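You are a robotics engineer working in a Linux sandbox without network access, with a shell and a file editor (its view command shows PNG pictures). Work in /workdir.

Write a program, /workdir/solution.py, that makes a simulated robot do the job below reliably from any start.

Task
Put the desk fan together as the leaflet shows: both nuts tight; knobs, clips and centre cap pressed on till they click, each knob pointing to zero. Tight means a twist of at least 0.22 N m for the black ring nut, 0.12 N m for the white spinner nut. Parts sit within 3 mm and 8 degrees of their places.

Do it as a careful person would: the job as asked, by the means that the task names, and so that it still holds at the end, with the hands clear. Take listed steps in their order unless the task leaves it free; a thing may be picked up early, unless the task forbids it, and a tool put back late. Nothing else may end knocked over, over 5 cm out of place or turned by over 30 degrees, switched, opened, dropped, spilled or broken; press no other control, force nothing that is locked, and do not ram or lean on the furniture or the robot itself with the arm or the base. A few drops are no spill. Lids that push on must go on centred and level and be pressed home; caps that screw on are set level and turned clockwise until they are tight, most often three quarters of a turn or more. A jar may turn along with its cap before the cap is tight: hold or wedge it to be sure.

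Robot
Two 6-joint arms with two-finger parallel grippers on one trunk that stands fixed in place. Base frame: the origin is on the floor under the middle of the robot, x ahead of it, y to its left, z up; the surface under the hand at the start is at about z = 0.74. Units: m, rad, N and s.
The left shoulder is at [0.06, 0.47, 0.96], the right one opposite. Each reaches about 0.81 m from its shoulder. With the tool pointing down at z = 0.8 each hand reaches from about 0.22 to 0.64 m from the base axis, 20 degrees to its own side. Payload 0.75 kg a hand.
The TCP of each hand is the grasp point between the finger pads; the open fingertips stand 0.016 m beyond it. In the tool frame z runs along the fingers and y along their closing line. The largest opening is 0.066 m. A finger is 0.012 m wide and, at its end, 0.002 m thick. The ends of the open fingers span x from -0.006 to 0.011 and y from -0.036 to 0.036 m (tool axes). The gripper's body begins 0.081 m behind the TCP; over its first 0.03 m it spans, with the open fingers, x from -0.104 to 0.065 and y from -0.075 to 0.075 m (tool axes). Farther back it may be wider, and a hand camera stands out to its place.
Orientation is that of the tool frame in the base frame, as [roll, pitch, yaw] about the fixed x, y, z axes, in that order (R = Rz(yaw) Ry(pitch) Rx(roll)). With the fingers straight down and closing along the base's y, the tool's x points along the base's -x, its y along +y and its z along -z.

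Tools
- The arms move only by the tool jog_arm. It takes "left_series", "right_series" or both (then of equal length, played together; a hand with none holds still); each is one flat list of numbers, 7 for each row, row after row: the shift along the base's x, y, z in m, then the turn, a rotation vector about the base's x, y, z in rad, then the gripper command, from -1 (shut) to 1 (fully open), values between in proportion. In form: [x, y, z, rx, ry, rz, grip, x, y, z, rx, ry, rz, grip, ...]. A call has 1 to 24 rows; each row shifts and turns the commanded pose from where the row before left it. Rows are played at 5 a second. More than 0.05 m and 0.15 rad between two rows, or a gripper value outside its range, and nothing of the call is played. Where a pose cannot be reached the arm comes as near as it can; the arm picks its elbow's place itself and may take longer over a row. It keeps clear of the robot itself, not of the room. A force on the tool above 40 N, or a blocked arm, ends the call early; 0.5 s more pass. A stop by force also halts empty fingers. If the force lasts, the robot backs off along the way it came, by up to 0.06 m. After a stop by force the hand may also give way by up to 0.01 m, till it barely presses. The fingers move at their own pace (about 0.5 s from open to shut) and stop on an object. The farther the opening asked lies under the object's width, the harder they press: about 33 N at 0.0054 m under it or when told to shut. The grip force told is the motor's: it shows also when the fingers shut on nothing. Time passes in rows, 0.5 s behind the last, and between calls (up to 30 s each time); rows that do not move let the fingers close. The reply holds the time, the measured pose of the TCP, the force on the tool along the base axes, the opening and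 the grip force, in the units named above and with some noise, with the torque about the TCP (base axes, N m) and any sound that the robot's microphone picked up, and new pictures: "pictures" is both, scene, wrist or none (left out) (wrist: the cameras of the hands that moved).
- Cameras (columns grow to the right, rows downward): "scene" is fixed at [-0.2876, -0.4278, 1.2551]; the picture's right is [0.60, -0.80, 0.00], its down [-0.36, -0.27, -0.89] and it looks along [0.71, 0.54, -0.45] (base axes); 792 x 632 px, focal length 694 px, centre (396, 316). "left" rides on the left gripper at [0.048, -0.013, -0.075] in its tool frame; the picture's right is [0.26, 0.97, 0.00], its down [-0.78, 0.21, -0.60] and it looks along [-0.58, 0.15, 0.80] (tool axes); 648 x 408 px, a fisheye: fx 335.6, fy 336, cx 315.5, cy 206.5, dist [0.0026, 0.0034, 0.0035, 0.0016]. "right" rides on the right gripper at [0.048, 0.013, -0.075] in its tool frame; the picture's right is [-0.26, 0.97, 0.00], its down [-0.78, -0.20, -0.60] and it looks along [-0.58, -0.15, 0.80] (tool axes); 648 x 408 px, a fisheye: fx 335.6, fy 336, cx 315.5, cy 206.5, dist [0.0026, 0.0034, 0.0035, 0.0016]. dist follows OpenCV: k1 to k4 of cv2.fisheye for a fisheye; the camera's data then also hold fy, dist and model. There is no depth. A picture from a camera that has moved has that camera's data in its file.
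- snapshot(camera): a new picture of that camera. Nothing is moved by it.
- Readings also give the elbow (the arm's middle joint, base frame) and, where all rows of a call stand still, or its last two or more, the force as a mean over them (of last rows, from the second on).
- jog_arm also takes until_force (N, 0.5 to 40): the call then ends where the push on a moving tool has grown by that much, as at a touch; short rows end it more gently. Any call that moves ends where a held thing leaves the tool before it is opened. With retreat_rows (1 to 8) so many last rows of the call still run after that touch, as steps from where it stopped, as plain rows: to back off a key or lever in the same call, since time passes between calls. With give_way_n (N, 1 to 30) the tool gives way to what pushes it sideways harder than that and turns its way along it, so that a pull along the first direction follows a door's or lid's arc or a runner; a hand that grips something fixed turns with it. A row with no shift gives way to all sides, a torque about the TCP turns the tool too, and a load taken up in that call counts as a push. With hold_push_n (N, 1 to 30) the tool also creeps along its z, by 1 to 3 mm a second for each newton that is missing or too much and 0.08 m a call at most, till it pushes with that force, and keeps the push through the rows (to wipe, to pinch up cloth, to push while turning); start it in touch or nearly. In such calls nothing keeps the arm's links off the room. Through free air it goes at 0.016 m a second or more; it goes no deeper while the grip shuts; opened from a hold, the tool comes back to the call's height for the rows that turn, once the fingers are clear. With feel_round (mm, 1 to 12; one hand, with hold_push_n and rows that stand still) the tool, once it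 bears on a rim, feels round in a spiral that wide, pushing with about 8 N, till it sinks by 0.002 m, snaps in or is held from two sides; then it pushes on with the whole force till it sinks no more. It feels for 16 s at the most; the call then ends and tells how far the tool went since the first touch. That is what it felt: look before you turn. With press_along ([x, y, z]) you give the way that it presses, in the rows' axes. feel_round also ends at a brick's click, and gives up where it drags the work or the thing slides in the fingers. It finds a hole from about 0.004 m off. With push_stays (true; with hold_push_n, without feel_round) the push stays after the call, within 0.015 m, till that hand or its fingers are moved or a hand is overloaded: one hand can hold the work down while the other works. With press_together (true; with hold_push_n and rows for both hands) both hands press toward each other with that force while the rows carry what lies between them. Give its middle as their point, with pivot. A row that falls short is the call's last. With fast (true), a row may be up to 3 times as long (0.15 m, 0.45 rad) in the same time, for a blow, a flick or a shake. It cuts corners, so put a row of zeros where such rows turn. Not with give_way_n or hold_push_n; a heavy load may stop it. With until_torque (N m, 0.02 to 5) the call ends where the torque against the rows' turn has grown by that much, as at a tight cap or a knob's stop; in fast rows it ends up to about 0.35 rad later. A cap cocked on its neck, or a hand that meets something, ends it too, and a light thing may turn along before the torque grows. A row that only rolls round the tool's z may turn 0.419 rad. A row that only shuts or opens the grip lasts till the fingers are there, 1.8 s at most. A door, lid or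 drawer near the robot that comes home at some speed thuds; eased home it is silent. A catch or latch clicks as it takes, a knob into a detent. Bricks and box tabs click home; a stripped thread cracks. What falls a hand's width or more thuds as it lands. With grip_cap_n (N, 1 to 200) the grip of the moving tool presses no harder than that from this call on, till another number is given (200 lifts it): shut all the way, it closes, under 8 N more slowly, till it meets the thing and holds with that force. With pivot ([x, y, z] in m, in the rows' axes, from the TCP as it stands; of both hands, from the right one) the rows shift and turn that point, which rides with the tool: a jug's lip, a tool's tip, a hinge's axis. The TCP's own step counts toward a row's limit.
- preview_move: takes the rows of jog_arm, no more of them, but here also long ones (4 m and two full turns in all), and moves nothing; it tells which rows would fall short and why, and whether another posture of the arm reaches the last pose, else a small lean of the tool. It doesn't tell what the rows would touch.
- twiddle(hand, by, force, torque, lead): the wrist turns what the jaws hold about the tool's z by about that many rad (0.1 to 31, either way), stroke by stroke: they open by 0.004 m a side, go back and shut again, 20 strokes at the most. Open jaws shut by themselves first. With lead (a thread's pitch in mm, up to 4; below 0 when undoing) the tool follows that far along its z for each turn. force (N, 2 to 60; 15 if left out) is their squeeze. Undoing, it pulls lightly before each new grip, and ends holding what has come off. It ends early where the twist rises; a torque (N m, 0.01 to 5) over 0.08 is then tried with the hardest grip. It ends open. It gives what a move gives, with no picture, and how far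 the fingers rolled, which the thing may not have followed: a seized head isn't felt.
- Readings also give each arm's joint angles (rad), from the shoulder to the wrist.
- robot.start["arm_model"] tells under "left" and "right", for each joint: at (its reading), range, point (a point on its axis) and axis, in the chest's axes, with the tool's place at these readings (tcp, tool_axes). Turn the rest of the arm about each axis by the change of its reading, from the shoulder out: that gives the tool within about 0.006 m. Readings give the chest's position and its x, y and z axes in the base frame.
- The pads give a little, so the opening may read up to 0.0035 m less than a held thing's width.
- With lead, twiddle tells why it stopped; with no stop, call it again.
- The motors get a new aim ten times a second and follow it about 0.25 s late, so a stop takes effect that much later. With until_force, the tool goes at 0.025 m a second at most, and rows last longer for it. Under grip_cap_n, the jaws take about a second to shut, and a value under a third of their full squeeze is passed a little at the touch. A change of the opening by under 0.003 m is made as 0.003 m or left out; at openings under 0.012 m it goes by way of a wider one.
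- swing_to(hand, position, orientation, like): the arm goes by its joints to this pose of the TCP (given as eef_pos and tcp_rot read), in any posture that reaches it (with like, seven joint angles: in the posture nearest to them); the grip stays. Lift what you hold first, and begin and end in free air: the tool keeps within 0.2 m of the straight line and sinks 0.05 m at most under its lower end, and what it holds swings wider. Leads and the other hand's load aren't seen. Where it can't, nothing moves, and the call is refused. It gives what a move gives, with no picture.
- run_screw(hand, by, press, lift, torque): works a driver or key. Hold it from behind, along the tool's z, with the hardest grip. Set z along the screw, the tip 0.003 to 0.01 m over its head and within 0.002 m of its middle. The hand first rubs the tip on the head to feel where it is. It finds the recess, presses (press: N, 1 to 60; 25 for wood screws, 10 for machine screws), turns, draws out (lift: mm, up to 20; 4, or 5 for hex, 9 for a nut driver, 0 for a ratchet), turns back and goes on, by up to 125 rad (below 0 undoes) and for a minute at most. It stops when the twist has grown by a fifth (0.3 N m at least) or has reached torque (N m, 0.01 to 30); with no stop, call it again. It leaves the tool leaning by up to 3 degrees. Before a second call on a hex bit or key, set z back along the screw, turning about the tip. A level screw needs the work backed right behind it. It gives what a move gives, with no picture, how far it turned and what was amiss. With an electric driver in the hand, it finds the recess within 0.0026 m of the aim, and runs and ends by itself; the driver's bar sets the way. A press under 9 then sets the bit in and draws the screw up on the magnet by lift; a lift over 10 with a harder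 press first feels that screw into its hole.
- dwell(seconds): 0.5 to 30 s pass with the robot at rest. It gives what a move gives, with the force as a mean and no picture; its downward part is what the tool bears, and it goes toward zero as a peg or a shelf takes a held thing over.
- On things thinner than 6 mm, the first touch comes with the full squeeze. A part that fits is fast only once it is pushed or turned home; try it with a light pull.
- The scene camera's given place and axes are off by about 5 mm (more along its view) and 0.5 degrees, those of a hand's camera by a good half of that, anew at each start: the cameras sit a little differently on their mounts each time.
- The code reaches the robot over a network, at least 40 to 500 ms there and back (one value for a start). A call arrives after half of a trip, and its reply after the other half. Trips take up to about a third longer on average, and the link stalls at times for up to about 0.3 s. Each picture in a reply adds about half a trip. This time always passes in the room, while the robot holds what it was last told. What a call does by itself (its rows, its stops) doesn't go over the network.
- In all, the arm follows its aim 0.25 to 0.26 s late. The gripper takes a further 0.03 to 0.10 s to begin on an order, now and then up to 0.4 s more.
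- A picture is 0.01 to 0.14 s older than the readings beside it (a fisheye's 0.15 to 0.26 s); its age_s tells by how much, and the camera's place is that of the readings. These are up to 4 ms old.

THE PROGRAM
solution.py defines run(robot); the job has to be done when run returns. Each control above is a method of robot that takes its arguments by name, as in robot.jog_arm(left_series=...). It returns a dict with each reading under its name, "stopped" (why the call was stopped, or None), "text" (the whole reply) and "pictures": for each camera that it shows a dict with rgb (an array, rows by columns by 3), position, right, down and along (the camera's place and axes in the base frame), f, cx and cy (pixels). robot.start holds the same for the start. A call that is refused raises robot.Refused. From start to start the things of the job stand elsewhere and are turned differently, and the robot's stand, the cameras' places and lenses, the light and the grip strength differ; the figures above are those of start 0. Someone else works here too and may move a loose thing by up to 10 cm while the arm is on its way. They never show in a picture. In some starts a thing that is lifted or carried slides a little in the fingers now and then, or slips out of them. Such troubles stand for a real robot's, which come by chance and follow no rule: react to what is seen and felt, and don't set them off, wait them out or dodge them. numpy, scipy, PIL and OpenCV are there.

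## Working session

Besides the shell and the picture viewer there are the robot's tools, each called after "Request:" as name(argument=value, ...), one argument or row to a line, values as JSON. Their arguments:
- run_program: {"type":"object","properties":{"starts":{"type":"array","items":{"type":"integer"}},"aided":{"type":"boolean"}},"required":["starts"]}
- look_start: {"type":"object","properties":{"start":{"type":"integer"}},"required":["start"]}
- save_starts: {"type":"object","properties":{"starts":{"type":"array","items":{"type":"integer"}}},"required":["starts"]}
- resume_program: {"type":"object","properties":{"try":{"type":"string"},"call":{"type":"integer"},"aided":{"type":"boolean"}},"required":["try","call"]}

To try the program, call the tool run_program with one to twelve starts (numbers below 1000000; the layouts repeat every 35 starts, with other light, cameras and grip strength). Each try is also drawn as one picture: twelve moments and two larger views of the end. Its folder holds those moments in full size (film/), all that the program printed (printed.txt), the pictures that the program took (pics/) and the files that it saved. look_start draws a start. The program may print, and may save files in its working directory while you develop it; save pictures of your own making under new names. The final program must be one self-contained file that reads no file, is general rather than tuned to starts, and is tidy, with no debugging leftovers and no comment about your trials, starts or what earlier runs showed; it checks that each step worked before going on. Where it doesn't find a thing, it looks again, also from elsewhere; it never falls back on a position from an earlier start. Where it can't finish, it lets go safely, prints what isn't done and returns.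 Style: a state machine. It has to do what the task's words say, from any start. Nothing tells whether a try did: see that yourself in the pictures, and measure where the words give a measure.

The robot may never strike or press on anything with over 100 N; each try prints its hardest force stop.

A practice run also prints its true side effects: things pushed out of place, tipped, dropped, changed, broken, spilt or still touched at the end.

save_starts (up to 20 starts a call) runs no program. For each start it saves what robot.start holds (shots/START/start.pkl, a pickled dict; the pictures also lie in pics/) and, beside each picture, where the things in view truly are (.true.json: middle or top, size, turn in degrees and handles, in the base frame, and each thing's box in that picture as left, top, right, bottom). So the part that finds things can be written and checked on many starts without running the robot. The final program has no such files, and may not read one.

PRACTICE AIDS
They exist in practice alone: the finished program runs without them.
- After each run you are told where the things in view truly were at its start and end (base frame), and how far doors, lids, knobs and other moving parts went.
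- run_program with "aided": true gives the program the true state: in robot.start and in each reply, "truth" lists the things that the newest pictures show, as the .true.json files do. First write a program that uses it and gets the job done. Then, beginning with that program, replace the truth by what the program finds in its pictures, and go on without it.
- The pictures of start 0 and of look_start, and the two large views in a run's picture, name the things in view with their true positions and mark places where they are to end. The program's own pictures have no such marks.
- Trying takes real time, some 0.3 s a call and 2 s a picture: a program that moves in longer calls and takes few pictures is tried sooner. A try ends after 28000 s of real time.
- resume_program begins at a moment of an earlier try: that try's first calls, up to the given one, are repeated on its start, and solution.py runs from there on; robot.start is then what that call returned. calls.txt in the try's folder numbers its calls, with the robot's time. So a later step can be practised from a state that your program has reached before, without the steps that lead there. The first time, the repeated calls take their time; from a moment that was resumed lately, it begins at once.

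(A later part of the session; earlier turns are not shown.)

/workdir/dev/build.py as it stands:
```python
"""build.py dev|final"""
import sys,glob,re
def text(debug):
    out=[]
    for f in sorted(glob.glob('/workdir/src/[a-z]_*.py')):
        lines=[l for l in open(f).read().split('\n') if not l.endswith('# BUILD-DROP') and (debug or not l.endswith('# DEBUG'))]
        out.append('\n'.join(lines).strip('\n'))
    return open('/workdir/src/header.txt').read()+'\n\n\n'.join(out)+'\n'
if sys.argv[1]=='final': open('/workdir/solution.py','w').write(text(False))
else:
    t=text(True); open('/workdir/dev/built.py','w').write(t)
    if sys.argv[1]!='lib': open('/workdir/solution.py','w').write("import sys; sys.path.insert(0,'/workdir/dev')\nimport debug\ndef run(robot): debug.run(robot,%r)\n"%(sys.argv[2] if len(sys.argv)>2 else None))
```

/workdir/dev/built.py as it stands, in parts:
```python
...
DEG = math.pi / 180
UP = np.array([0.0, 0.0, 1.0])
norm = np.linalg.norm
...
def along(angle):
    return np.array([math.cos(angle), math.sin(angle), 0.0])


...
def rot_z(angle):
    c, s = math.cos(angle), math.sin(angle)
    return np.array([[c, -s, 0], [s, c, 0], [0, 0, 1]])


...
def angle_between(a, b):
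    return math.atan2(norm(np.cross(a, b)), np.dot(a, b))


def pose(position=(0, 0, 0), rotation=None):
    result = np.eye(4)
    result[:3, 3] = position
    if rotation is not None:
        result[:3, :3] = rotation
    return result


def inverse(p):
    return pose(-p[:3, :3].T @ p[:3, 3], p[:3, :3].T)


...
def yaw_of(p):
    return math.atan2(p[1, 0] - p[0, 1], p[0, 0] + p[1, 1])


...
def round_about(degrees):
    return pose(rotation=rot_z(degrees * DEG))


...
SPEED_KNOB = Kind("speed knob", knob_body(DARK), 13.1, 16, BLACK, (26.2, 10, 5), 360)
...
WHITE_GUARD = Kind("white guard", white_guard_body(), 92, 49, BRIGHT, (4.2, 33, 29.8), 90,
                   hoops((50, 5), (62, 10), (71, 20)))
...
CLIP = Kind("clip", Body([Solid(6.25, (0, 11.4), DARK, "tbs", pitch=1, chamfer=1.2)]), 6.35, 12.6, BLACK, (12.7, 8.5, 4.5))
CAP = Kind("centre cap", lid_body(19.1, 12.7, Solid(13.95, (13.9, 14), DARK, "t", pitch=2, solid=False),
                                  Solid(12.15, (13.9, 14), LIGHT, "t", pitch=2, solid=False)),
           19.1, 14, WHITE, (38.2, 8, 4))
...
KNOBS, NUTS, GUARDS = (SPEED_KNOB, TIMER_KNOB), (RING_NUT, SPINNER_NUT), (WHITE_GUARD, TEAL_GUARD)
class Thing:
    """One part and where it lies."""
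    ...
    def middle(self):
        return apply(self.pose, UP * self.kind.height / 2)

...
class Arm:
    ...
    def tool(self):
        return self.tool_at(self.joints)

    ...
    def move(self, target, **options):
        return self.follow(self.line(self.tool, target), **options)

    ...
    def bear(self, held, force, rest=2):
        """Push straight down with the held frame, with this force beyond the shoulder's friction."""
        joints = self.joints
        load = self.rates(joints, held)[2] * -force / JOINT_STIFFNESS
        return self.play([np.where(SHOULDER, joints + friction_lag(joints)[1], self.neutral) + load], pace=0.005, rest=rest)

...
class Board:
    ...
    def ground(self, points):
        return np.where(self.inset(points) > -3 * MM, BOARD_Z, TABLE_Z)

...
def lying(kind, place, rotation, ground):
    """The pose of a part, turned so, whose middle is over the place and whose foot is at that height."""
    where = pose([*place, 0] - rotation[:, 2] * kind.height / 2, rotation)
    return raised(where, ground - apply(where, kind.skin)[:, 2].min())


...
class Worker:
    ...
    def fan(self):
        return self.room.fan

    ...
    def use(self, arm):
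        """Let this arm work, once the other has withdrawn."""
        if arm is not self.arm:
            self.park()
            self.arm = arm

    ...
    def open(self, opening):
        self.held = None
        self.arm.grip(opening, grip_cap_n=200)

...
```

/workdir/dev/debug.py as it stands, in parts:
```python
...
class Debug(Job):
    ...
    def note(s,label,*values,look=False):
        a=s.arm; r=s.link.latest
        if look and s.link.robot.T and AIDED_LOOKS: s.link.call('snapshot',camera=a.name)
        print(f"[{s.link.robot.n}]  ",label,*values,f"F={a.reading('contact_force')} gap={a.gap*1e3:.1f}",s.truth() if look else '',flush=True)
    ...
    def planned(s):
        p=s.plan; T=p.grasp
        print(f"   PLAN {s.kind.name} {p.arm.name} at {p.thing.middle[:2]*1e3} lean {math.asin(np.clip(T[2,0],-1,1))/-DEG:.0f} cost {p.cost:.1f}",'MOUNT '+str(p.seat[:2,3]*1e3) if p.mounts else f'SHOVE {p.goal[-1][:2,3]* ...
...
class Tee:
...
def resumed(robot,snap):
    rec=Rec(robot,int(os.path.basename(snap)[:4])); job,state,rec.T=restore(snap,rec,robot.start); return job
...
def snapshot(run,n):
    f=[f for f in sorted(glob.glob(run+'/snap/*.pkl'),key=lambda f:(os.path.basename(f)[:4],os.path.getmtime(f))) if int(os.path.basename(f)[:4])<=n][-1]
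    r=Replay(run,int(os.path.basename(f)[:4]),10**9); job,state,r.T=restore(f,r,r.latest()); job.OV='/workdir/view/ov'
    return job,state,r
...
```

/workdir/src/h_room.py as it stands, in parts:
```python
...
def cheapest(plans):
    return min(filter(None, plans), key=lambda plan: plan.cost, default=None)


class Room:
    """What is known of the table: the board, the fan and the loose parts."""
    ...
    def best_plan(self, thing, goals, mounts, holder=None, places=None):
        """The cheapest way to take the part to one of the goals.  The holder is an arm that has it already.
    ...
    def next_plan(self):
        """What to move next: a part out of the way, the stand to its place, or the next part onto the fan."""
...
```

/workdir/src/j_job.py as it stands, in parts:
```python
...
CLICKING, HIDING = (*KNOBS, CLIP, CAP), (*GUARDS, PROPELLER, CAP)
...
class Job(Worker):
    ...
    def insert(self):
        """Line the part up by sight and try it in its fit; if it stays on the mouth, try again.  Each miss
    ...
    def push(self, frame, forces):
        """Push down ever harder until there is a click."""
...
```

```bash
cd /workdir; cat src/i_skills.py; sed -n 295,326p src/h_room.py
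```

```text
from h_room import *  # BUILD-DROP

# ----------------------------------------------------------------------------------------------
# Looking and moving: what the steps of the job are made of.
# ----------------------------------------------------------------------------------------------

# Poses from which a hand surveys its half of the table: x, y, and yaw and lean in degrees.
SWEEP = ((0.27, 0.42, 0, 0), (0.39, 0.43, 0, 0), (0.51, 0.42, 0, 5), (0.49, 0.16, -15, 5), (0.38, 0.14, -15, 0), (0.27, 0.13, -15, 0))
# Ways in which a part may have slid or swung between the pads: shifts and turns in the tool's frame.
SLIPS = np.array([(4, 0, 0, 0, 0, 0), (-4, 0, 0, 0, 0, 0), (0, 0, 4, 0, 0, 0), (0, 0, -3, 0, 0, 0),
                  (0, 0, 0, 0, 8, 0), (0, 0, 0, 0, -8, 0)]) * np.repeat([MM, DEG], 3)
RIM_SLIPS = np.r_[SLIPS, [(0, 0, 0, sag * DEG, 0, swing * DEG) for sag in (-10, -7, -4, 0, 4, 7, 10) for swing in (-11, -5, 0, 5, 11)]]
SHOWS, FEW_POINTS = 0.42, 30  # the least support for an outline, and the count of points that tells little
FAN_SHIFT, FAN_TWIST = np.array([3, 3, 2]) * MM, np.array([0.01, 0.01, 0.03])
RIM_STEPS = [pose(5 * MM * along(angle * DEG)) for angle in range(0, 360, 60)]


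def levelled(where):
    return level_at(*where[:2, 3], yaw_of(where))


class Worker:
    """The arms, what is known of the room, the plan in hand, and the pose of the part in the tool's
    frame while it is held.  It is lost while the room needs looking over."""

    def __init__(self, robot):
        self.link = Link(robot)
        self.arms = [Arm(self.link, name) for name in ("left", "right")]
        self.arm, self.gauge = self.arms[0], Gauge(self.arms)
        self.room = self.plan = self.held = None
        self.lost, self.rejected = True, []

    @property
    def kind(self):
        return self.plan.thing.kind

    @property
    def fan(self):
        return self.room.fan

    @property
    def grips(self):
        """Whether the fingers are shut on something as wide as the part."""
        return self.arm.opening == 0 and -3.8 * MM < self.arm.gap - self.kind.width < 2.5 * MM

    def use(self, arm):
        """Let this arm work, once the other has withdrawn."""
        if arm is not self.arm:
            self.park()
            self.arm = arm

    def park(self):
        self.travel(pose((0.28, 0.42 * self.arm.side, 1.02), DOWN))

    def travel(self, target, **options):
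        load = None if self.held is None else self.plan.thing
        path = self.room.route(self.arm, target, load, self.held, self.lost) if self.room else [self.arm.joints_for(target)]
        return self.arm.follow(path, **options)

    def look_from(self, target):
        return self.arm.view(self.travel(target, rest=2, look=True))

    def rise(self, height):
        """Go straight up, as far as the arm reaches, and look."""
        while height > 5 * MM and self.arm.joints_for(raised(self.arm.tool, height))[2] < JOINT_RANGE[0, 2]:
            height -= 3 * MM
        return self.arm.view(self.arm.move(raised(self.arm.tool, height), pace=0.02, rest=2, look=True))

    def open(self, opening):
        self.held = None
        self.arm.grip(opening, grip_cap_n=200)

    def sweep(self, swing):
        """Pictures of the whole table, with the hands turned aside by the swing."""
        views = []
        for arm in self.arms:
            self.use(arm)
            arm.opening = FULL_GAP
            own = [self.look_from(pose((x, y * arm.side, 1.0), hand_turn((yaw + swing) * arm.side * DEG, lean * DEG)))
                   for x, y, yaw, lean in SWEEP]
            if not self.gauge.sightings:
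                arm.mount = max((fit_mount(view, arm.mount, view.gap) for view in own[2:]), key=lambda found: found[1])[0]
            views += map(arm.locate, own)
        return views

    def circle(self, point, distance, count):
        """Pictures of the point from several sides, with both hands."""
        views = []
        for arm in sorted(self.arms, key=lambda arm: arm is not self.arm):
            tools = self.room.vantages(arm, point, distance)
            for tool in tools[::1 + (len(tools) - 1) // count] if tools else ():
                self.use(arm)
                views.append(self.look_from(tool))
        return views

    def calibrate(self, views):
        """Find the stand and the guards, and from them the arms' errors.  More pictures are added.
        Tells whether the stand is in sight."""
        marks = find_landmarks(views, Board(views))
        if not marks or marks[0].kind is not STAND:
            return False
        self.gauge.add(marks, views, (20 if self.gauge.sure else 45) * MM)
        parts, things = (self.fan.parts, self.room.things) if self.room else ([], [])
        self.room = Room(self.arms, Board(views), Fan(marks[0].pose, parts), marks[1:] + things)
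        closer = self.circle(apply(self.fan.pose, 60 * MM * UP), 0.27, len(VANTAGES))
        self.gauge.add(marks, closer, 20 * MM)
        if not self.gauge.sure:
            raise Lost("too few pictures show the stand")
        views[:] = [view.arm.locate(view) for view in views + closer]
        self.room = Room(self.arms, Board(views), Fan(marks[0].pose, parts), marks[1:])
        self.note("gauge", [sum(s[0] is a for s in self.gauge.sightings) for a in self.arms], *[a.errors[:6] / DEG for a in self.arms])  # DEBUG
        return True

    def better_fit(self, view, fit, blockers=()):
        """A weak fit of the fan may have taken one edge of a rim for the other, so try round about it."""
        if fit.support > 0.75 or fit.count <= FEW_POINTS:
            return fit
        others = [sight(view, self.fan.body, [step @ fit.pose for step in steps], FAN_SHIFT, FAN_TWIST, reach, blockers)
                  for steps, reach in (([np.eye(4)], 10 * MM), (RIM_STEPS, 0.0))]
        best = max([fit] + [other for other in others if other.support > fit.support + 0.04], key=lambda fit: fit.merit)
        return fit if best is fit else self.better_fit(view, best, blockers)

    def find_fan(self, view, blockers=(), doubt=1.0):
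        """Correct the fan's pose from this picture; in full doubt, allow that it has slid a little.
        Tells whether the picture bears the pose out, as far as it can show the fan."""
        fan = self.fan
        fit = sight(view, fan.body, [fan.pose], doubt * FAN_SHIFT, doubt * FAN_TWIST, 0.0, blockers)
        if doubt == 1:
            fit = self.better_fit(view, fit, blockers)
        self.seen("fan", view, fan.body, fit, fan.pose, blockers)  # DEBUG
        if fit.support > SHOWS:
            fan.pose = fit.pose
        return fit.support > SHOWS or fit.count <= FEW_POINTS

    def need_fan(self, view, blockers=(), doubt=1.0):
        if not self.find_fan(view, blockers, doubt):
            raise Lost("the fan does not show where it should stand")

    def find_turn(self, view, where):
        """The fit of the fan at about this place.  Only the guards' tabs show its turn, so all turns are tried."""
        return sight(view, self.fan.body, [where @ round_about(yaw) for yaw in range(-44, 45, 4)], FAN_SHIFT, FAN_TWIST)

    def seek_fan(self, views):
        """Find the fan with a guard on it, although it may have been shoved by some way.  Each picture
        proposes a pose, and the one holds that they all bear out best."""
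        steps, body, options = np.linspace(-0.08, 0.08, 5), self.fan.body, []
        guesses = [pose((x, y, 0)) @ levelled(self.fan.pose) for x in steps for y in steps]
        for view in views:
            rough = sight(view, body, guesses, (20 * MM, 20 * MM, 2 * MM), FAN_TWIST, 25 * MM, tries=12)
            where = self.find_turn(view, levelled(self.better_fit(view, rough).pose)).pose
            options.append([sight(other, body, [where], FAN_SHIFT, FAN_TWIST, 8 * MM) for other in views])
        fits = max(options, key=lambda fits: sum(fit.merit for fit in fits), default=[])
        self.note("sought", [round(sum(f.merit for f in fits)) for fits in options], [round(f.support, 2) for f in fits])  # DEBUG
        if sum(fit.merit for fit in fits) < 0.08 * max(sum(fit.count for fit in fits), 1000):
            raise Lost("the fan is not in sight")
        self.fan.pose = max(fits, key=lambda fit: fit.merit).pose

    def recognise(self, view, reach):
        """Find the planned part again near its place, with the help of the last pictures of it, and move
        the grasp along with it.  Tells whether the plan still suits the way it lies."""
        thing, kind, blockers = self.plan.thing, self.kind, self.room.blockers(self.plan.thing)
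        views = thing.views = thing.views[-2:] + [view]
        where = end_for_end(views, kind, examine(views, kind, thing.middle[:2], self.room.board, reach, blockers)[1].pose)
        fit = pin_down(view, kind, [where], (3 * MM, 3 * MM, 2 * MM), (1 * DEG, 1 * DEG, 5 * DEG), 5 * MM * kind.small, blockers)
        self.seen("loose", view, kind.body, fit, thing.pose, blockers)  # DEBUG
        if fit.support < 0.45:
            self.rejected.append(thing)
            raise Lost(f"the {kind.name} is not where it was")
        before, old = thing.middle, thing.pose
        thing.pose = min((fit.pose @ round_about(yaw) for yaw in range(0, 360, kind.period or 2)),
                         key=lambda turned: norm(difference(turned, old)[3:]))
        step = difference(thing.pose, old)
        self.plan.grasp = pose(thing.middle, rot_z(step[5])) @ pose(-before) @ self.plan.grasp
        if kind is STAND:
            self.fan.pose = thing.pose
        return norm(step[:3]) < 12 * MM and norm(step[3:]) < 8 * DEG

    def find_held(self, view, shift, twist, blockers=()):
        """Correct the pose of the part in the hand from this picture, also if it has slid.  Tells whether it shows."""
        if not self.grips:
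            raise Setback(f"the {self.kind.name} has slipped out")
        tool, body = self.arm.tool, self.kind.body
        guesses = [tool @ self.held @ round_about(yaw) for yaw in ((0, -3, 3, -6, 6) if self.kind in GUARDS + KNOBS else (0,))]
        fit = sight(view, body, guesses, shift, (twist, twist, 0.06 if self.kind in KNOBS else twist), 0.0, blockers)
        if fit.support < 0.65:
            pads = placed(TIP_X, 0, TIP_Z - 4)
            slid = [tool @ nudged(pads, step) @ inverse(pads) @ self.held for step in (RIM_SLIPS if self.kind is WHITE_GUARD else SLIPS)]
            other = sight(view, body, slid, 2 * MM, 0.06, 0.0, blockers)
            luck = max(0.1, 1.4 / math.sqrt(other.count + 1))
            fit = other if other.support > max(fit.support + luck, 0.55) else fit
        self.seen("held", view, body, fit, guesses[0], blockers)  # DEBUG
        if fit.support > 0.35:
            self.held = inverse(tool) @ fit.pose
        return fit.support > 0.35

    def need_held(self, view, shift, twist, blockers=()):
        if not self.find_held(view, shift, twist, blockers):
            raise Setback(f"the {self.kind.name} does not show between the fingers")

    def at_height(self, height):
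        """The pose of the part over its seat with its underside so high above the stand's."""
        return self.fan.pose @ raised(self.plan.seat, height - self.plan.seat[2, 3])

    def height_of(self, where):
        return (inverse(self.fan.pose) @ where)[2, 3]

    def off_seat(self, where):
        """The step from the part's seat to this pose, in the stand's frame."""
        return difference(inverse(self.fan.pose) @ where, self.plan.seat)

    def find_both(self, view, shaded=False):
        """Correct the poses of the held part and of the fan below it.  Down in its own shadow the part
        need not show, and a clip cannot be told from the shadow.  The teal guard and the propeller
        hide too much of the fan to tell much about it."""
        if not shaded or self.kind is not CLIP:
            (self.find_held if shaded else self.need_held)(view, 1.2 * MM, 0.02, [(NECK_AND_SHAFT, self.fan.pose)])
        hiding = [(self.kind.cover, self.arm.tool @ self.held)]
        if self.kind is TEAL_GUARD:
            self.find_fan(view, hiding, 0.1)
        elif self.kind is not PROPELLER or not self.find_fan(view, hiding, 0.2):
            self.need_fan(view, hiding)

    def find_on_fan(self, view, heights, shift, twist):
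        """The fit of the part that has been let go over its seat, at about one of these heights."""
        self.find_fan(view, [(self.kind.cover, self.at_height(heights[0]))])
        blockers, guesses = [(self.fan.body, self.fan.pose)], list(map(self.at_height, heights))
        if self.kind is PROPELLER:
            guesses += spun(guesses[0], PROPELLER, 5)
        if self.kind in (*KNOBS, TEAL_GUARD):
            guesses += [guesses[0] @ round_about(yaw) for yaw in (-9, -6, -3, 3, 6, 9)]
        fit = sight(view, self.kind.body, guesses, shift, twist, 0.0, blockers)
        if self.kind in GUARDS and fit.support < 0.6:
            askew = [guesses[0] @ pose(0.3 * tilt * MM * UP, rot_z(way * DEG) @ rot_y(tilt * DEG) @ rot_z((yaw - way) * DEG))
                     for way in range(0, 360, 30) for tilt in (8, 18, 28) for yaw in range(-40, 45, 10)]
            fit = max(fit, sight(view, self.kind.body, askew, 6 * MM, 0.1, 12 * MM, blockers, tries=12), key=lambda fit: fit.support)
        self.seen("on fan", view, self.kind.body, fit, self.at_height(SEATS[self.kind].end), blockers)  # DEBUG
        return fit

    def lower(self, target, *steps):
        """Take the held part down to the target's place, and tell how far above it stays.  The steps are
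        heights above the target: it halts at the first, and makes up for its drift by the next."""
        arm = self.arm
        end = pose(target[:3, 3] - (arm.tool @ self.held)[:3, 3]) @ arm.tool
        first, *others = (raised(end, height) for height in (*steps, 0))
        arm.move(first, free=False, pace=0.004, rest=1)
        if others:
            arm.drag(*others)
        return self.height_of(arm.tool @ self.held) - self.height_of(target)
        costs = strain(arm, ends) + strain(arm, raised(ends, rise))
        if not mounts:
            sunk = np.maximum(-tip_heights(ends, [kind.release], self.board)[0], 0)
            return costs + np.where(sunk < 3 * MM, sunk / (3 * MM), np.inf), rise
        joints = arm.joints_for(ends)
        costs += np.where(joints[..., 2] > 0.6, 6 * np.maximum(0.9 - joints[..., 2], 0), np.inf)
        if kind in NUTS:
            costs += np.abs(joints[..., 5] - FIRST_TWIST)
        elif kind in (*KNOBS, CLIP):
            inward = self.fan.pose[:2, 3] - goals[:, :2, 3]
            facing = -(ends[..., :2, 0] * inward).sum(-1) / norm(inward, axis=-1) / norm(ends[..., :2, 0], axis=-1)
            costs += 0.3 * (1 - facing) + np.where(facing > -0.3, 0, 0.8 if kind is CLIP else np.inf)
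        return costs, rise

    def best_plan(self, thing, goals, mounts, holder=None, places=None):
        """The cheapest way to take the part to one of the goals.  The holder is an arm that has it already.
        `places` keeps the costs of crowding at the goals for further searches in the same room."""
        kind, best = thing.kind, None
        around, there = self.obstacles(thing, thing.middle), self.obstacles(thing, goals[0, :3, 3])
        leans = LEANS[:1] if mounts and kind in NUTS else LEANS
        tools, own_costs = (holder.tool[None], np.zeros(1)) if holder else grasps(thing, self.board, leans, self.tight)
        if not len(tools):
            return None
        helds = [inverse(tool) @ thing.pose for tool in tools]
        ends = goals[None] @ np.array([inverse(held if holder else as_held(kind, held)) for held in helds])[:, None]
        picks, places = {}, {} if places is None else places
        for arm in [holder] if holder else self.arms:
            at_goals, rise = self.goal_costs(arm, kind, ends, goals, mounts)
            costs = (own_costs + (0 if holder else self.reach_costs(arm, thing, tools)))[:, None] + at_goals
            for i, j in zip(*np.unravel_index(np.argsort(costs, axis=None), costs.shape)):
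                if costs[i, j] >= (best.cost if best else math.inf):
                    break
```

```bash
cd /workdir; cat src/f_arm.py; cat dev/debug.py
```

```text
from e_parts import *  # BUILD-DROP

# ----------------------------------------------------------------------------------------------
# One arm: its linkage, what its readings miss, and moves that allow for the joints' friction.
# Joints: waist, shoulder, elbow, forearm roll, wrist pitch, wrist twist.
# ----------------------------------------------------------------------------------------------

UPPER_ARM, ELBOW_STEP, FOREARM, HAND_LENGTH = 0.3, 0.05955, 0.3, 0.2
ELBOW_REACH, ELBOW_LEAD = math.hypot(UPPER_ARM, ELBOW_STEP), math.atan2(ELBOW_STEP, UPPER_ARM)
JOINT_RANGE = np.array([(-2.6, -1.2, ELBOW_LEAD + 0.29, -2.0, 0.22, -2.95), (2.6, 1.2, 2.75, 2.0, 2.1, 2.95)])
DOWN = np.diag([-1.0, 1.0, -1.0])
WRIST_DROOP = 0.007
USUAL_ERRORS = np.r_[np.zeros(8), 4 * MM]
JOINT_STIFFNESS = np.array([57.0, 240.0, 220.0, 30.0, 37.0, 10.0])
TOUCH = 12.0  # N upward, well above what friction shows in free air
SHOULDER, TWIST = np.eye(6)[[1, 5]]
WRIST_SHAKE = np.outer([0.014, -0.010, 0.006, -0.003, 0], [0, 0, 0, 1, 1, 1])


class Setback(Exception):
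    """A step did not go as planned."""


class Lost(Setback):
    """What is known of the table no longer fits what is seen."""


def turns_about(axis, angles):
    first, second = (axis + 1) % 3, (axis + 2) % 3
    result = np.zeros(np.shape(angles) + (3, 3))
    result[..., axis, axis] = 1
    result[..., first, first] = result[..., second, second] = np.cos(angles)
    result[..., second, first], result[..., first, second] = np.sin(angles), -np.sin(angles)
    return result


def linkage(shoulder, joints):
    """The tool's poses and the elbow's places for joint angles."""
    q = np.moveaxis(np.asarray(joints, float), -1, 0)
    upper = turns_about(2, q[0]) @ turns_about(1, q[1])
    lower = upper @ turns_about(1, q[2])
    elbow = shoulder + upper @ np.array([ELBOW_STEP, 0, UPPER_ARM])
    tool = np.zeros(q[0].shape + (4, 4))
    tool[..., :3, :3] = lower @ turns_about(2, q[3]) @ turns_about(1, q[4]) @ turns_about(2, q[5])
    tool[..., :3, 3] = elbow + lower[..., 2] * FOREARM + tool[..., :3, 2] * HAND_LENGTH
    tool[..., 3, 3] = 1
    return tool, elbow


def joint_angles(shoulder, tool):
    """The joint angles for the tool's poses; the elbow comes out straight beyond the reach."""
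    x, y, z = np.moveaxis(tool[..., :3, 3] - tool[..., :3, 2] * HAND_LENGTH - shoulder, -1, 0)
    square = x ** 2 + y ** 2 + z ** 2
    bend = np.arccos(np.clip((square - ELBOW_REACH ** 2 - FOREARM ** 2) / (2 * ELBOW_REACH * FOREARM), -1, 1))
    waist = np.arctan2(y, x)
    slope = np.arctan2(np.hypot(x, y), z) - np.arctan2(FOREARM * np.sin(bend), ELBOW_REACH + FOREARM * np.cos(bend))
    wrist = np.swapaxes(turns_about(2, waist) @ turns_about(1, slope + bend), -1, -2) @ tool[..., :3, :3]
    return np.stack([waist, slope - ELBOW_LEAD, bend + ELBOW_LEAD, np.arctan2(wrist[..., 1, 2], wrist[..., 0, 2]),
                     np.arccos(np.clip(wrist[..., 2, 2], -1, 1)), np.arctan2(wrist[..., 2, 1], -wrist[..., 2, 0])], -1)


def wrist_droop(joints):
    """How far the hand's weight turns the wrist beyond its readings."""
    slope, roll, pitch = joints[..., 1] + joints[..., 2], joints[..., 3], joints[..., 4]
    droop = np.zeros(np.shape(joints))
    droop[..., 3] = -np.sin(slope) * np.sin(pitch) * np.sin(roll)
    droop[..., 4] = np.sin(slope) * np.cos(pitch) * np.cos(roll) + np.cos(slope) * np.sin(pitch)
    return droop * WRIST_DROOP


def friction_lag(joints):
    """How far each joint's command stands from it after a move toward lesser and greater angles."""
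    forearm = FOREARM * math.sin(joints[1] + joints[2])
    reach = ELBOW_REACH * math.sin(joints[1] + ELBOW_LEAD) + forearm
    sag = np.array([0, -39 * reach, -34 * forearm, 0, 0, 0])
    band = np.array([2, max(35 * reach - 2.5, 4), 7, 3, 3.2, 2.4])
    return (sag - band) * 1e-3, (sag + band) * 1e-3


def hand_turn(yaw, lean):
    """Fingers down, the camera looking toward the yaw, and the tips swung that way by the lean."""
    return turns_about(2, yaw) @ turns_about(1, -np.asarray(lean)) @ DOWN


def straight(first, last, count):
    step = difference(last, first)
    return np.array([nudged(first, step * (k + 1) / count) for k in range(count)])


class Link:
    """The robot, with its latest readings and a count of the parts that it has heard snap on and not pop off."""

    def __init__(self, robot):
        self.robot, self.latest = robot, robot.start
        self.clicks = 0

    def call(self, control, **arguments):
        try:
            reply = getattr(self.robot, control)(**arguments)
        except self.robot.Refused as refusal:
            raise Setback(f"{control} was refused: {refusal}")
        if "left_eef_pos" in reply:
            self.latest = reply
        self.clicks += sum(line.count("snap") - line.count("pop") for line in reply["text"].splitlines() if line.startswith("heard"))
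        return reply


class Arm:
    def __init__(self, link, name):
        self.link, self.name = link, name
        self.side = 1 if name == "left" else -1
        start = link.robot.start
        self.shoulder = np.array(start["arm_model"][name]["point"][1]) + np.round(start["chest position"], 3)
        self.errors = USUAL_ERRORS
        self.mount = inverse(self.read_pose()) @ View(start["pictures"][name]).pose
        self.aim = joint_angles(self.shoulder, pose(self.reading("eef_pos") + 7 * MM * UP, DOWN))
        self.opening = FULL_GAP

    def reading(self, name):
        return np.array(self.link.latest[f"{self.name}_{name}"], float)

    def read_pose(self):
        return pose(self.reading("eef_pos"), Rotation.from_euler("xyz", self.reading("tcp_rot")).as_matrix())

    @property
    def joints(self):
        return joint_angles(self.shoulder, self.read_pose())

    @property
    def neutral(self):
        """The command with which the hand stays where it is and presses on nothing."""
        return self.joints + np.mean(friction_lag(self.joints), 0)

    @property
    def gap(self):
        return float(self.reading("finger_gap"))

    @property
    def grip_command(self):
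        return float(np.clip(2 * self.opening / FULL_GAP - 1, -1, 1))

    @property
    def tool(self):
        return self.tool_at(self.joints)

    def tool_at(self, joints, errors=None):
        """Where the tool truly is at these readings."""
        errors = self.errors if errors is None else errors
        return linkage(self.shoulder + errors[6:], joints + errors[:6] + wrist_droop(joints))[0]

    def joints_for(self, tool):
        joints = joint_angles(self.shoulder + self.errors[6:], tool)
        joints = joints - self.errors[:6] - wrist_droop(joints)
        joints[..., 5] = wrap(joints[..., 5])
        return joints

    def slack(self, joints):
        """How far the joints are from their nearest limit."""
        return np.minimum(joints - JOINT_RANGE[0], JOINT_RANGE[1] - joints).min(-1)

    def rows_to(self, aims, pace):
        """Rows that take the command through these joint angles, at most `pace` metres each."""
        rows, here = [], self.aim
        for aim in aims:
            for count in range(1, 200):
                tools = linkage(self.shoulder, np.linspace(here, aim, count + 1))[0]
                steps = np.array([difference(b, a) for a, b in zip(tools, tools[1:])])
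                if norm(steps[:, :3], axis=1).max() <= pace and norm(steps[:, 3:], axis=1).max() <= 0.145:
                    break
            rows += [[*map(float, step), self.grip_command] for step in steps]
            here = aim
        return rows

    def send(self, rows, aim, look=False, **options):
        """Play rows that take the command to the aim.  A stop is a setback unless it was asked for or
        comes from the jolt of the fingers."""
        batches = np.array_split(rows, math.ceil(len(rows) / 24))
        for number, batch in enumerate(batches, 1):
            pictures = {"pictures": "wrist"} if look and number == len(batches) else {}
            reply = self.link.call("jog_arm", **{f"{self.name}_series": np.ravel(batch).tolist()}, **pictures, **options)
            if reply["stopped"] or "out of reach" in reply["text"]:
                aim = None
            if reply["stopped"]:
                break
        self.aim = self.neutral if aim is None else aim
        if reply["stopped"] and not {"until_torque", "feel_round", "grip_cap_n"} & set(options):
            raise Lost(reply["stopped"])
        return reply

    def play(self, aims, pace=0.04, rest=0, **options):
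        """Send the command through joint angles, then rest for so many rows.  The elbow is kept bent."""
        aims = np.array(aims)
        aims[:, 2] = np.maximum(aims[:, 2], JOINT_RANGE[0, 2] - 0.05)
        return self.send(self.rows_to(list(aims) + [aims[-1]] * rest, pace), aims[-1], **options)

    def lead(self, path):
        """Commands that bring the joints along a path although friction holds each one back, and
        the way that each joint goes last."""
        aims, here, ahead, ways = [], self.joints, self.aim - self.joints, np.zeros(6)
        for joints in path:
            moving = np.abs(joints - here) > 1.2e-3
            ways = np.where(moving, np.sign(joints - here), ways)
            if not aims:
                aims.append(here + np.choose(ways.astype(int) + 1, np.insert(friction_lag(here), 1, ahead, 0)))
            here = np.where(moving, joints, here)
            aims.append(here + np.choose(ways.astype(int) + 1, np.insert(friction_lag(here), 1, ahead, 0)))
        return aims, ways

    def follow(self, path, free=True, **options):
        """Go along a path of joint angles.  Where the hand comes to rest in free air, that tells
        where its command truly stands."""
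        aims, ways = self.lead(path)
        reply = self.play(aims, **options)
        if free and options.get("rest"):
            low, high = friction_lag(self.joints)
            ahead = self.aim - self.joints
            self.aim += 0.5 * (np.choose(ways.astype(int) + 1, [low, np.clip(ahead, low, high), high]) - ahead)
        return reply

    def line(self, *stops):
        """Joint angles along straight moves of the tool from each stop to the next."""
        path = []
        for first, last in zip(stops, stops[1:]):
            step = difference(last, first)
            count = math.ceil(max(norm(step[:3]) / 0.03, norm(step[3:]) / 0.13, 1))
            path += list(self.joints_for(straight(first, last, count)))
        return path

    def move(self, target, **options):
        return self.follow(self.line(self.tool, target), **options)

    def rates(self, joints, held):
        """How a frame that rides with the tool moves with each joint."""
        here = self.tool_at(joints) @ held
        return np.array([difference(tool @ held, here) for tool in self.tool_at(joints + 1e-6 * np.eye(6))]).T / 1e-6

    def settle(self, target, held=np.eye(4), tolerance=0.5 * MM, height=1.2 * MM, lever=0.02):
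        """Bring a frame that rides with the tool onto the target.  The wrist does the fine part, with
        a dying shake that works off its friction, while the big joints' command stands still.
        It ends early where the hand has come down on something."""
        base, moves = self.neutral, 0
        for attempt in range(10):
            miss, leeway = difference(target, self.tool @ held), np.clip(attempt / 4, 1, 2)
            if miss[2] < 0 and self.reading("contact_force")[2] > TOUCH:
                self.relax()
                break
            if norm(miss[:2]) > 3.5 * MM or abs(miss[2]) > height * min(1 + attempt / 4, 2) or norm(miss[3:]) > 1.5 * DEG * leeway:
                if moves == 6:
                    break
                self.move(target @ inverse(held), rest=1, pace=0.012)
                base, moves = self.neutral, moves + 1
            elif math.hypot(*miss[:2], miss[5] * lever) > tolerance * leeway:
                step = np.linalg.solve(self.rates(self.joints, held)[[0, 1, 5], 3:], miss[[0, 1, 5]])
                self.play(np.r_[base[:3], self.neutral[3:] + step] + WRIST_SHAKE, rest=1)
            else:
                break

    def drag(self, *targets):
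        """Go on through the targets against a load or friction: the command moves by as much as the hand is short."""
        return self.play([self.aim + self.joints_for(target) - self.joints for target in targets], pace=0.004, rest=1)

    def relax(self, **options):
        """Take the command back to where the hand is, so that it presses on nothing."""
        return self.play([self.neutral], pace=0.01, **options)

    def bear(self, held, force, rest=2):
        """Push straight down with the held frame, with this force beyond the shoulder's friction."""
        joints = self.joints
        load = self.rates(joints, held)[2] * -force / JOINT_STIFFNESS
        return self.play([np.where(SHOULDER, joints + friction_lag(joints)[1], self.neutral) + load], pace=0.005, rest=rest)

    def feel(self, held, push=4, width=3):
        """Feel round for the hole.  The command creeps meanwhile; the load tells where to."""
        reply = self.play([self.aim], rest=1, hold_push_n=push, feel_round=width, press_along=[0, 0, -1])
        if not reply["stopped"]:
            load = self.rates(self.joints, held)[:3].T @ -self.reading("contact_force") / JOINT_STIFFNESS
            self.aim = self.neutral + load
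        return reply

    def roll(self, angle, pace=0.4, rest=1, **options):
        """Turn the last joint alone, by at most `pace` radians a row."""
        count = math.ceil(abs(angle) / pace)
        step = linkage(self.shoulder, self.aim)[0][:3, 2] * angle / max(count, 1)
        rows = [[0, 0, 0, *step, self.grip_command]] * count + [[0] * 6 + [self.grip_command]] * rest
        return self.send(rows, self.aim + TWIST * angle, **options)

    def grip(self, opening, rest=2, **options):
        """Move the fingers.  Their jolt loosens the joints, so the command is put where the hand is."""
        self.opening = opening
        return self.play([self.neutral], rest=rest, **options)

    def view(self, reply):
        view = View(reply["pictures"][self.name])
        view.arm, view.joints, view.gap = self, self.joints, self.gap
        return self.locate(view)

    def locate(self, view):
        view.pose = self.tool_at(view.joints) @ self.mount
        mask_fingers(view, self.mount, view.gap)
        return view

    def look(self):
        return self.view(self.link.call("snapshot", camera=self.name))
"""dev wrapper: records, logs against the truth, saves snapshots"""
import sys,os,pickle,time,json,io,glob
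sys.path.insert(0,'/workdir/dev')
os.environ.setdefault('OPENBLAS_NUM_THREADS','1')
import built
from built import *
np.set_printoptions(precision=1,suppress=True,linewidth=250)
U=np.array([1e3]*3+[57.3]*3)
NM={'stand':('desk fan stand',(0,-22,72)),'white guard':('small white guard',(0,0,24.5)),'teal guard':('small teal guard',(0,0,22)),'propeller':('small orange propeller',(5.5,1.5,10)),
 'spacer':('hub spacer',(0,0,4.2)),'speed knob':('black speed knob',(0,0,8)),'timer knob':('red timer knob',(0,0,8)),'ring nut':('black ring nut',(0,0,5)),'spinner nut':('white spinner nut',(0,0,7.3)),'clip':('rim clip',(0,0,6.3)),'centre cap':('centre cap',(0,0,7))}
KINDS={k.name:k for k in ORDER+(STAND,)}
def extra(r):
    skip=('time_s','left_','right_','chest','stops so','left joints','right joints')
    return ' | '.join(l for l in r['text'].split('\n') if not l.startswith(skip) and 'picture' not in l)[:200]
class Rec:
    def __init__(s,robot,n=0):
        s.robot=robot; s.start=robot.start; s.Refused=robot.Refused; s.n=n; s.f=open('rec.pkl','wb'); s.T={}; s.keep('start',{},robot.start)
    def keep(s,name,kw,r):
        for k,(n,c) in NM.items():
            t=[t for t in r.get('truth',[]) if t['name']==n]
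            if t: s.T[k]=t
        d=dict(r); d['pictures']={c:{k:v for k,v in p.items() if k!='rgb'} for c,p in (r.get('pictures') or {}).items()}
        pickle.dump((s.n,name,kw,d),s.f); s.f.flush()
    def __getattr__(s,name):
        def call(**kw):
            r=getattr(s.robot,name)(**kw); s.n+=1; s.keep(name,kw,r)
            e=extra(r)
            if 'heard' in e or r.get('stopped'): print(f'[{s.n}] !!',e[:130])
            return r
        return call
class Saver(pickle.Pickler):
    def persistent_id(s,o):
        if isinstance(o,Kind): return o.name
        if isinstance(o,(Rec,Replay)): return 'robot'
        if isinstance(o,dict) and 'left_eef_pos' in o: return 'latest'
def restore(path,robot,latest):
    u=pickle.Unpickler(open(path,'rb')); u.persistent_load=lambda i: robot if i=='robot' else latest if i=='latest' else KINDS[i]
    return u.load()
def true_pose(t,k):
    R=rot_z(t['yaw']*DEG); return pose(np.array(t['centre'])-R@np.array(NM[k][1])*MM,R)
class Debug(Job):
    OV='ov'; STOP=99
    def choose(s): return None if len(s.fan.parts)>=s.STOP else Job.choose(s)
    def truth(s):
        T=s.link.robot.T
        if not s.plan or s.kind.name not in T or 'stand' not in T: return ''
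        k=s.kind.name; ref=s.arm.tool[:3,3]; t=min(T[k],key=lambda t:norm(np.array(t['centre'])-ref))
        if s.plan.mounts and (s.offered or norm(np.array(t['centre'])-s.plan.goal[:3,3])<.09 and s.held is not None):
            S=true_pose(T['stand'][0],'stand')
            if s.fan.has(WHITE_GUARD) and s.kind in (TEAL_GUARD,CLIP) and 'white guard' in T:
                S[:3,:3]=rot_z(yaw_of(S)+wrap(T['white guard'][0]['yaw']*DEG-yaw_of(S),math.pi/2))
            d=difference(true_pose(t,k),S@s.plan.seat)*U
            return f"TRUE-seat {d[:3]} yaw {wrap(d[5],s.kind.period) if s.kind.period else 0:.0f} tilt {t['tilt']}"
        return f"TRUE {np.array(t['centre'])*1e3} yaw {t['yaw']} tilt {t['tilt']}"
    def note(s,label,*values,look=False):
        a=s.arm; r=s.link.latest
        if look and s.link.robot.T and AIDED_LOOKS: s.link.call('snapshot',camera=a.name)
        print(f"[{s.link.robot.n}]  ",label,*values,f"F={a.reading('contact_force')} gap={a.gap*1e3:.1f}",s.truth() if look else '',flush=True)
    def seen(s,label,view,body,fit,guess,blockers):
        n=s.link.robot.n; p=fit.pose
        rel=f"at {p[:3,3]*1e3} yaw {yaw_of(p)/DEG:.0f} tilt {tilt_of(p)/DEG:.0f}" if label=='loose' else ''
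        if label=='fan' and s.held is not None and s.plan.mounts: rel=f"part-seat {difference(s.arm.tool@s.held,p@s.plan.seat)*U}"
        print(f"[{n}]   {label} sup {fit.support:.2f}/{fit.count} d {difference(p,guess)*U}",rel,s.truth() if label!='held' and rel or label=='on fan' else '',flush=True)
        if getattr(view,'canvas',None) is None: view.canvas=cv2.resize((view.smooth[:,:,::-1]>>8).astype(np.uint8),None,fx=2,fy=2,interpolation=cv2.INTER_CUBIC)
        back=inverse(view.pose); o=Outline(view,body,fit.where,[(b,back@w) for b,w in blockers])
        for x,y in o.pixels: cv2.circle(view.canvas,(int(round((2*x+.5)*8)),int(round((2*y+.5)*8))),8,(0,255,0) if label in('fan','turn') else (0,0,255),-1,cv2.LINE_AA,3)
        os.makedirs(s.OV,exist_ok=True); cv2.imwrite(f'{s.OV}/{n:04d}.jpg',view.canvas,[cv2.IMWRITE_JPEG_QUALITY,80])
    def enter(s,state):
        n=s.link.robot.n
        if state.__name__ not in('screw','regrip','seat','let_go','carry','lift'): print(f"[{n}] == {state.__name__} t={s.link.latest['time_s']:.0f} cpu={time.process_time():.0f}",flush=True)
        if isinstance(s.link.robot,Rec):
            os.makedirs('snap',exist_ok=True); Saver(open(f'snap/{n:04d}_{state.__name__}.pkl','wb')).dump((s,state.__name__,s.link.robot.T))
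    def surveyed(s):
        print('   stand',s.fan.pose[:2,3]*1e3,round(yaw_of(s.fan.pose)/DEG),'things',*[f"{t.kind.name[:3]}{tuple(int(x) for x in t.middle[:2]*1e3)}{'/%d'%(tilt_of(t.pose)/DEG) if not t.upright else ''}".replace(' ','') for t in s.room.things],len(s.room.things)+len(s.fan.parts),flush=True)
    def planned(s):
        p=s.plan; T=p.grasp
        print(f"   PLAN {s.kind.name} {p.arm.name} at {p.thing.middle[:2]*1e3} lean {math.asin(np.clip(T[2,0],-1,1))/-DEG:.0f} cost {p.cost:.1f}",'MOUNT '+str(p.seat[:2,3]*1e3) if p.mounts else f'SHOVE {p.goal[-1][:2,3]*1e3} {yaw_of(p.goal[-1])/DEG:.0f}' if s.kind is STAND else f'FERRY {p.goal[:2,3]*1e3}',flush=True)
AIDED_LOOKS=False
class Tee:
    def __init__(s): s.f=open('log.txt','w'); s.o=sys.stdout
    def write(s,t):
        s.f.write(t); s.f.flush()
        if t.startswith(('Setback','Not done','The fan is')): s.o.write(t[:110]+'\n')
    def flush(s): s.o.flush()
def run(robot,snap=None):
    sys.stdout=Tee()
    if snap:
        rec=Rec(robot,int(os.path.basename(snap)[:4])); job,state,rec.T=restore(snap,rec,robot.start); job.run(getattr(job,state))
    else:
        job=Debug(Rec(robot)); job.run(job.begin)
Job.clicks=0; Job.height=0; Job.unsure=None; Job.lost=False; Job.snug=0; Job.shunned=[]; Thing.views=[]; Room.shunned=[]; Room.tight=False; Plan.tight=False
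def resumed(robot,snap):
    rec=Rec(robot,int(os.path.basename(snap)[:4])); job,state,rec.T=restore(snap,rec,robot.start); return job
class Replay:
    class Refused(Exception): pass
    class End(BaseException): pass
    def __init__(s,run,n,until):
        s.run=run; s.R={}; s.n=n; s.until=until; s.T={}
        with open(run+'/rec.pkl','rb') as f:
            while True:
                try: e=pickle.load(f); s.R[e[0]]=e
                except Exception: break
        s.first=min(s.R)
        calls=[k for k in sorted(s.R) if k>s.first and s.R[k][3]['pictures']]
        names=sorted({int(f.split('_')[0]) for f in os.listdir(run+'/pics') if f.endswith('.png')})
        s.pic=dict(zip(calls,names[len(names)-len(calls):])); s.pic[s.first]=0
    def reply(s,n):
        d=dict(s.R[n][3])
        for c,p in d['pictures'].items():
            f=f'{s.run}/pics/{s.pic[n]:03d}_{c}.png'
            if os.path.exists(f): p['rgb']=cv2.imread(f)[:,:,::-1]
        for k,(nm,c) in NM.items():
            t=[t for t in d.get('truth',[]) if t['name']==nm]
            if t: s.T[k]=t
        return d
    def latest(s): return next(s.R[n][3] for n in range(s.n,-1,-1) if n in s.R and 'left_eef_pos' in s.R[n][3])
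    def __getattr__(s,name):
        def call(**kw):
            s.n+=1
            if s.n>s.until or s.n not in s.R: raise Replay.End('end')
            if s.R[s.n][1]!=name or s.R[s.n][2].get('pictures')!=kw.get('pictures'): raise Replay.End(f'diverged at {s.n}: {name} vs {s.R[s.n][1]}')
            return s.reply(s.n)
        return call
def snapshot(run,n):
    f=[f for f in sorted(glob.glob(run+'/snap/*.pkl'),key=lambda f:(os.path.basename(f)[:4],os.path.getmtime(f))) if int(os.path.basename(f)[:4])<=n][-1]
    r=Replay(run,int(os.path.basename(f)[:4]),10**9); job,state,r.T=restore(f,r,r.latest()); job.OV='/workdir/view/ov'
    return job,state,r
if __name__=='__main__':
    import debug
    job,state,r=debug.snapshot(sys.argv[1],int(sys.argv[2])); r.until=int(sys.argv[3])
    try: job.run(getattr(job,state))
    except debug.Replay.End as e: print(e)
```

```bash
cd /workdir; python dev/build.py lib; cat > dev/t_fish3.py <<'E'
import sys,time; sys.path.insert(0,'/workdir/dev')
import debug,built; from debug import *
job,state,r=debug.snapshot('runs/060_start147',600)
room=job.room; room.fan.parts=room.fan.parts[:8]; room.things=[]; room.near=None; room.shunned=[]
c=room.fan.pose[:2,3]; print(c*1e3,yaw_of(room.fan.pose)/DEG); rng=np.random.default_rng(0)
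for rad,a in ((.10,0),(.10,30),(.11,-45),(.09,90),(.12,-90)):
    spot=c+rad*along(a*DEG)[:2]; th=Thing(CLIP,lying(CLIP,spot,rot_z(rng.uniform(0,6.3)),room.board.ground(spot))); room.things=[th]
    t=time.time(); p=room.next_plan(); print(rad,a,None if p is None else (p.tight,p.mounts,p.arm.name if hasattr(p.arm,'name') else '',round(p.cost,2),(p.goal[:2,3]*1e3).round(), round(angle_between(p.grasp[:3,2],-UP)/DEG)),round(time.time()-t,1),'s',flush=True)
E
timeout 400 python dev/t_fish3.py
```

```text
[356.  -13.7] -75.60226468689746
0.1 0 (True, False, 'right', np.float64(2.03), array([ 400., -176.]), 48) 2.3 s
0.1 30 (True, False, 'left', np.float64(1.32), array([376., 136.]), 40) 2.5 s
0.11 -45 (False, False, 'right', np.float64(0.84), array([ 400., -176.]), 30) 1.4 s
0.09 90 (False, True, 'left', np.float64(1.95), array([399.,  59.]), 48) 0.5 s
0.12 -90 (False, True, 'right', np.float64(2.5), array([283.,  29.]), 20) 0.7 s
```

```bash
cd /workdir; cat dev/build.py; ls runs | tail -32; grep -n "PLAN" runs/060_start147/log.txt | head -20; ls runs/060_start147/snap | grep choose | head -20
```

```text
"""build.py dev|final"""
import sys,glob,re
def text(debug):
    out=[]
    for f in sorted(glob.glob('/workdir/src/[a-z]_*.py')):
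        lines=[l for l in open(f).read().split('\n') if not l.endswith('# BUILD-DROP') and (debug or not l.endswith('# DEBUG'))]
        out.append('\n'.join(lines).strip('\n'))
    return open('/workdir/src/header.txt').read()+'\n\n\n'.join(out)+'\n'
if sys.argv[1]=='final': open('/workdir/solution.py','w').write(text(False))
else:
    t=text(True); open('/workdir/dev/built.py','w').write(t)
    if sys.argv[1]!='lib': open('/workdir/solution.py','w').write("import sys; sys.path.insert(0,'/workdir/dev')\nimport debug\ndef run(robot): debug.run(robot,%r)\n"%(sys.argv[2] if len(sys.argv)>2 else None))
057_start141
057_start142
058_start140
059_start140
059_start141
060_start128
060_start129
060_start131
060_start133
060_start136
060_start138
060_start143
060_start144
060_start145
060_start146
060_start147
060_start148
061_start202
061_start203
061_start204
061_start205
061_start206
061_start207
061_start208
061_start209
061_start210
061_start211
061_start212
061_start213
062_start147
063_start32
063_start8
6:   PLAN spacer right at [501.  -30.1] lean 30 cost 1.3 FERRY [544. -56.]
16:   PLAN stand right at [405.5 -23.7] lean 10 cost 0.1 SHOVE [355. -15.] -77
28:   PLAN speed knob left at [305.7 355.1] lean -0 cost 0.2 FERRY [352. 304.]
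38:   PLAN speed knob left at [352.1 304.3] lean 20 cost 0.8 MOUNT [-32. -66.]
73:   PLAN timer knob left at [381.5  82.8] lean 20 cost 2.4 MOUNT [ 32. -66.]
108:   PLAN white guard left at [555.3 173.7] lean -0 cost 0.0 MOUNT [0. 0.]
132:   PLAN ring nut left at [549.5 338.5] lean -0 cost 1.8 MOUNT [0. 0.]
196:   PLAN spacer right at [546.2 -56.5] lean 30 cost 1.1 MOUNT [0. 0.]
218:   PLAN propeller left at [353.4 177.5] lean 10 cost 0.3 MOUNT [0. 0.]
242:   PLAN spinner nut left at [428.6 344.2] lean -0 cost 1.9 MOUNT [0. 0.]
312:   PLAN teal guard right at [ 474.7 -234. ] lean -0 cost 0.0 MOUNT [0. 0.]
337:   PLAN clip right at [ 546.9 -335.8] lean 10 cost 0.8 MOUNT [ 59.6 -59.6]
372:   PLAN clip right at [ 345.3 -237.4] lean -0 cost 0.8 MOUNT [-59.6 -59.6]
398:   PLAN clip right at [ 392.6 -444.1] lean -0 cost 1.0 MOUNT [59.6 59.6]
425:   PLAN clip right at [ 268.2 -313.8] lean 20 cost 3.0 MOUNT [-59.6  59.6]
459:   PLAN centre cap right at [ 317.9 -297.7] lean -0 cost 0.2 MOUNT [0. 0.]
0028_choose.pkl
0045_choose.pkl
0143_choose.pkl
0189_choose.pkl
0215_choose.pkl
0336_choose.pkl
0362_choose.pkl
0382_choose.pkl
0506_choose.pkl
0533_choose.pkl
0568_choose.pkl
0589_choose.pkl
0613_choose.pkl
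0652_choose.pkl
0673_choose.pkl
```

```bash
cd /workdir; python dev/build.py lib; cat > solution.py <<'E'
import sys; sys.path.insert(0,'/workdir/dev')
import debug
from debug import *
class X(Debug):
    def press(s):
        s.push(s.held, () if s.fast else (4, 8, 12, 16, 20))
        s.arm.bear(s.held, 3, rest=0)
        if s.kind in KNOBS and s.fast:
            w=s.arm.tool@s.held
            s.arm.move(w@round_about(11 if s.kind is SPEED_KNOB else -8)@inverse(s.held),free=False,pace=.004,rest=1)
            s.note('skewed',look=True)
        s.open(s.kind.release)
        return s.inspect
    def appraise(s,view):
        r=Debug.appraise(s,view)
        if s.kind not in s.fooled and s.kind not in CLICKING and (s.kind not in NUTS or s.fast):
            s.fooled.append(s.kind); return r[0],False,False
        return r
    def choose(s):
        if s.fan.due is WHITE_GUARD and s.todo:
            kind,rad,a=s.todo.pop(); c=s.fan.pose[:2,3]; spot=c+rad*along(a*DEG)[:2]; s.offered=False
            goals=np.array([lying(kind,spot,rot_z(y*DEG),s.room.board.ground(spot)) for y in range(0,360,30)])
            plan=cheapest(s.room.best_plan(t,goals,False) for t in s.room.things if t.kind is kind and norm(t.middle[:2]-c)>.15)
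            if plan:
                s.use(plan.arm); s.plan,s.arm.opening=plan,kind.opening; s.planned(); return s.approach
            print('no plan to plant',kind.name); return s.choose
        return Debug.choose(s)
def run(robot):
    sys.stdout=Tee()
    j=resumed(robot,'/workdir/runs/060_start147/snap/0045_choose.pkl'); j.__class__=X; j.fooled=[]; j.todo=[(CLIP,.10,0),(CLIP,.098,38),(CAP,.108,-38)]
    X.enter=lambda s,state: print(f"[{s.link.robot.n}] == {state.__name__}",flush=True) if state.__name__ not in('screw','regrip') else None
    Room.shut_in=lambda *a: False
    j.run(j.choose)
E
```

```text
(no output)
```

Request:
resume_program(
  try="runs/060_start147",
  call=45,
  aided=true,
)

```text
start 147: the program crashed; ended at 1947 s after 774 calls; force stops 0; side effects: none; picture: runs/064_start147/film.png
truly, at the start (base frame, m): desk fan stand middle [0.389, -0.029, 0.82], turned -77.0 degrees; small white guard middle [0.56, 0.174, 0.772], turned -78.0 degrees; hub spacer middle [0.505, -0.031, 0.752], turned 63.0 degrees; small orange propeller middle [0.356, 0.171, 0.758], turned -90.0 degrees; small teal guard middle [0.479, -0.233, 0.77], turned 3.0 degrees; black speed knob middle [0.308, 0.354, 0.753], turned 61.0 degrees; red timer knob middle [0.384, 0.083, 0.756], turned 82.0 degrees; black ring nut middle [0.553, 0.338, 0.753], turned 46.0 degrees; white spinner nut middle [0.432, 0.344, 0.755], turned 139.0 degrees; rim clip middle [0.55, -0.335, 0.754], turned -104.0 degrees; rim clip middle [0.349, -0.237, 0.754], turned 76.0 degrees; rim clip middle [0.395, -0.443, 0.746], turned 27.0 degrees; rim clip middle [0.272, -0.313, 0.754], turned 94.0 degrees; centre cap middle [0.321, -0.298, 0.755], turned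 -138.0 degrees; grey work board middle [0.447, -0.043, 0.744], turned -90.0 degrees
truly, at the end (base frame, m): desk fan stand middle [0.337, -0.019, 0.82], turned -73.0 degrees; small white guard middle [0.358, -0.012, 0.86], turned -71.0 degrees; small orange propeller middle [0.353, -0.015, 0.872], turned -154.0 degrees; small teal guard middle [0.359, -0.012, 0.894], turned -71.0 degrees; black speed knob middle [0.286, 0.0, 0.777], turned -73.0 degrees; red timer knob middle [0.304, -0.062, 0.777], turned -74.0 degrees; black ring nut middle [0.358, -0.012, 0.846], turned 175.0 degrees; white spinner nut middle [0.358, -0.012, 0.89], turned -106.0 degrees; rim clip middle [0.396, 0.063, 0.883], turned -95.0 degrees; rim clip middle [0.321, -0.087, 0.883], turned 59.0 degrees; rim clip middle [0.283, 0.025, 0.883], turned -83.0 degrees; rim clip middle [0.434, -0.05, 0.883], turned -140.0 degrees; centre cap middle [0.359, -0.012, 0.912], turned 151.0 degrees; grey work board middle [0.447, -0.043, 0.744], turned -90.0 degrees; leaflet middle [0.785, -0.105, 0.873], turned -93.0 degrees
Setback in step 'seat': the clip does not go down
Traceback (most recent call last):
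  File "solution.py", line 33, in run
    j.run(j.choose)
    ~~~~~^^^^^^^^^^
  File "/workdir/dev/built.py", line 2142, in run
    state = state()
  File "solution.py", line 20, in choose
    if s.fan.due is WHITE_GUARD and s.todo:
       ^^^^^^^^^
  File "/workdir/dev/built.py", line 1345, in due
    return ORDER[len(self.parts)]
           ~~~~~^^^^^^^^^^^^^^^^^
IndexError: tuple index out of range
```

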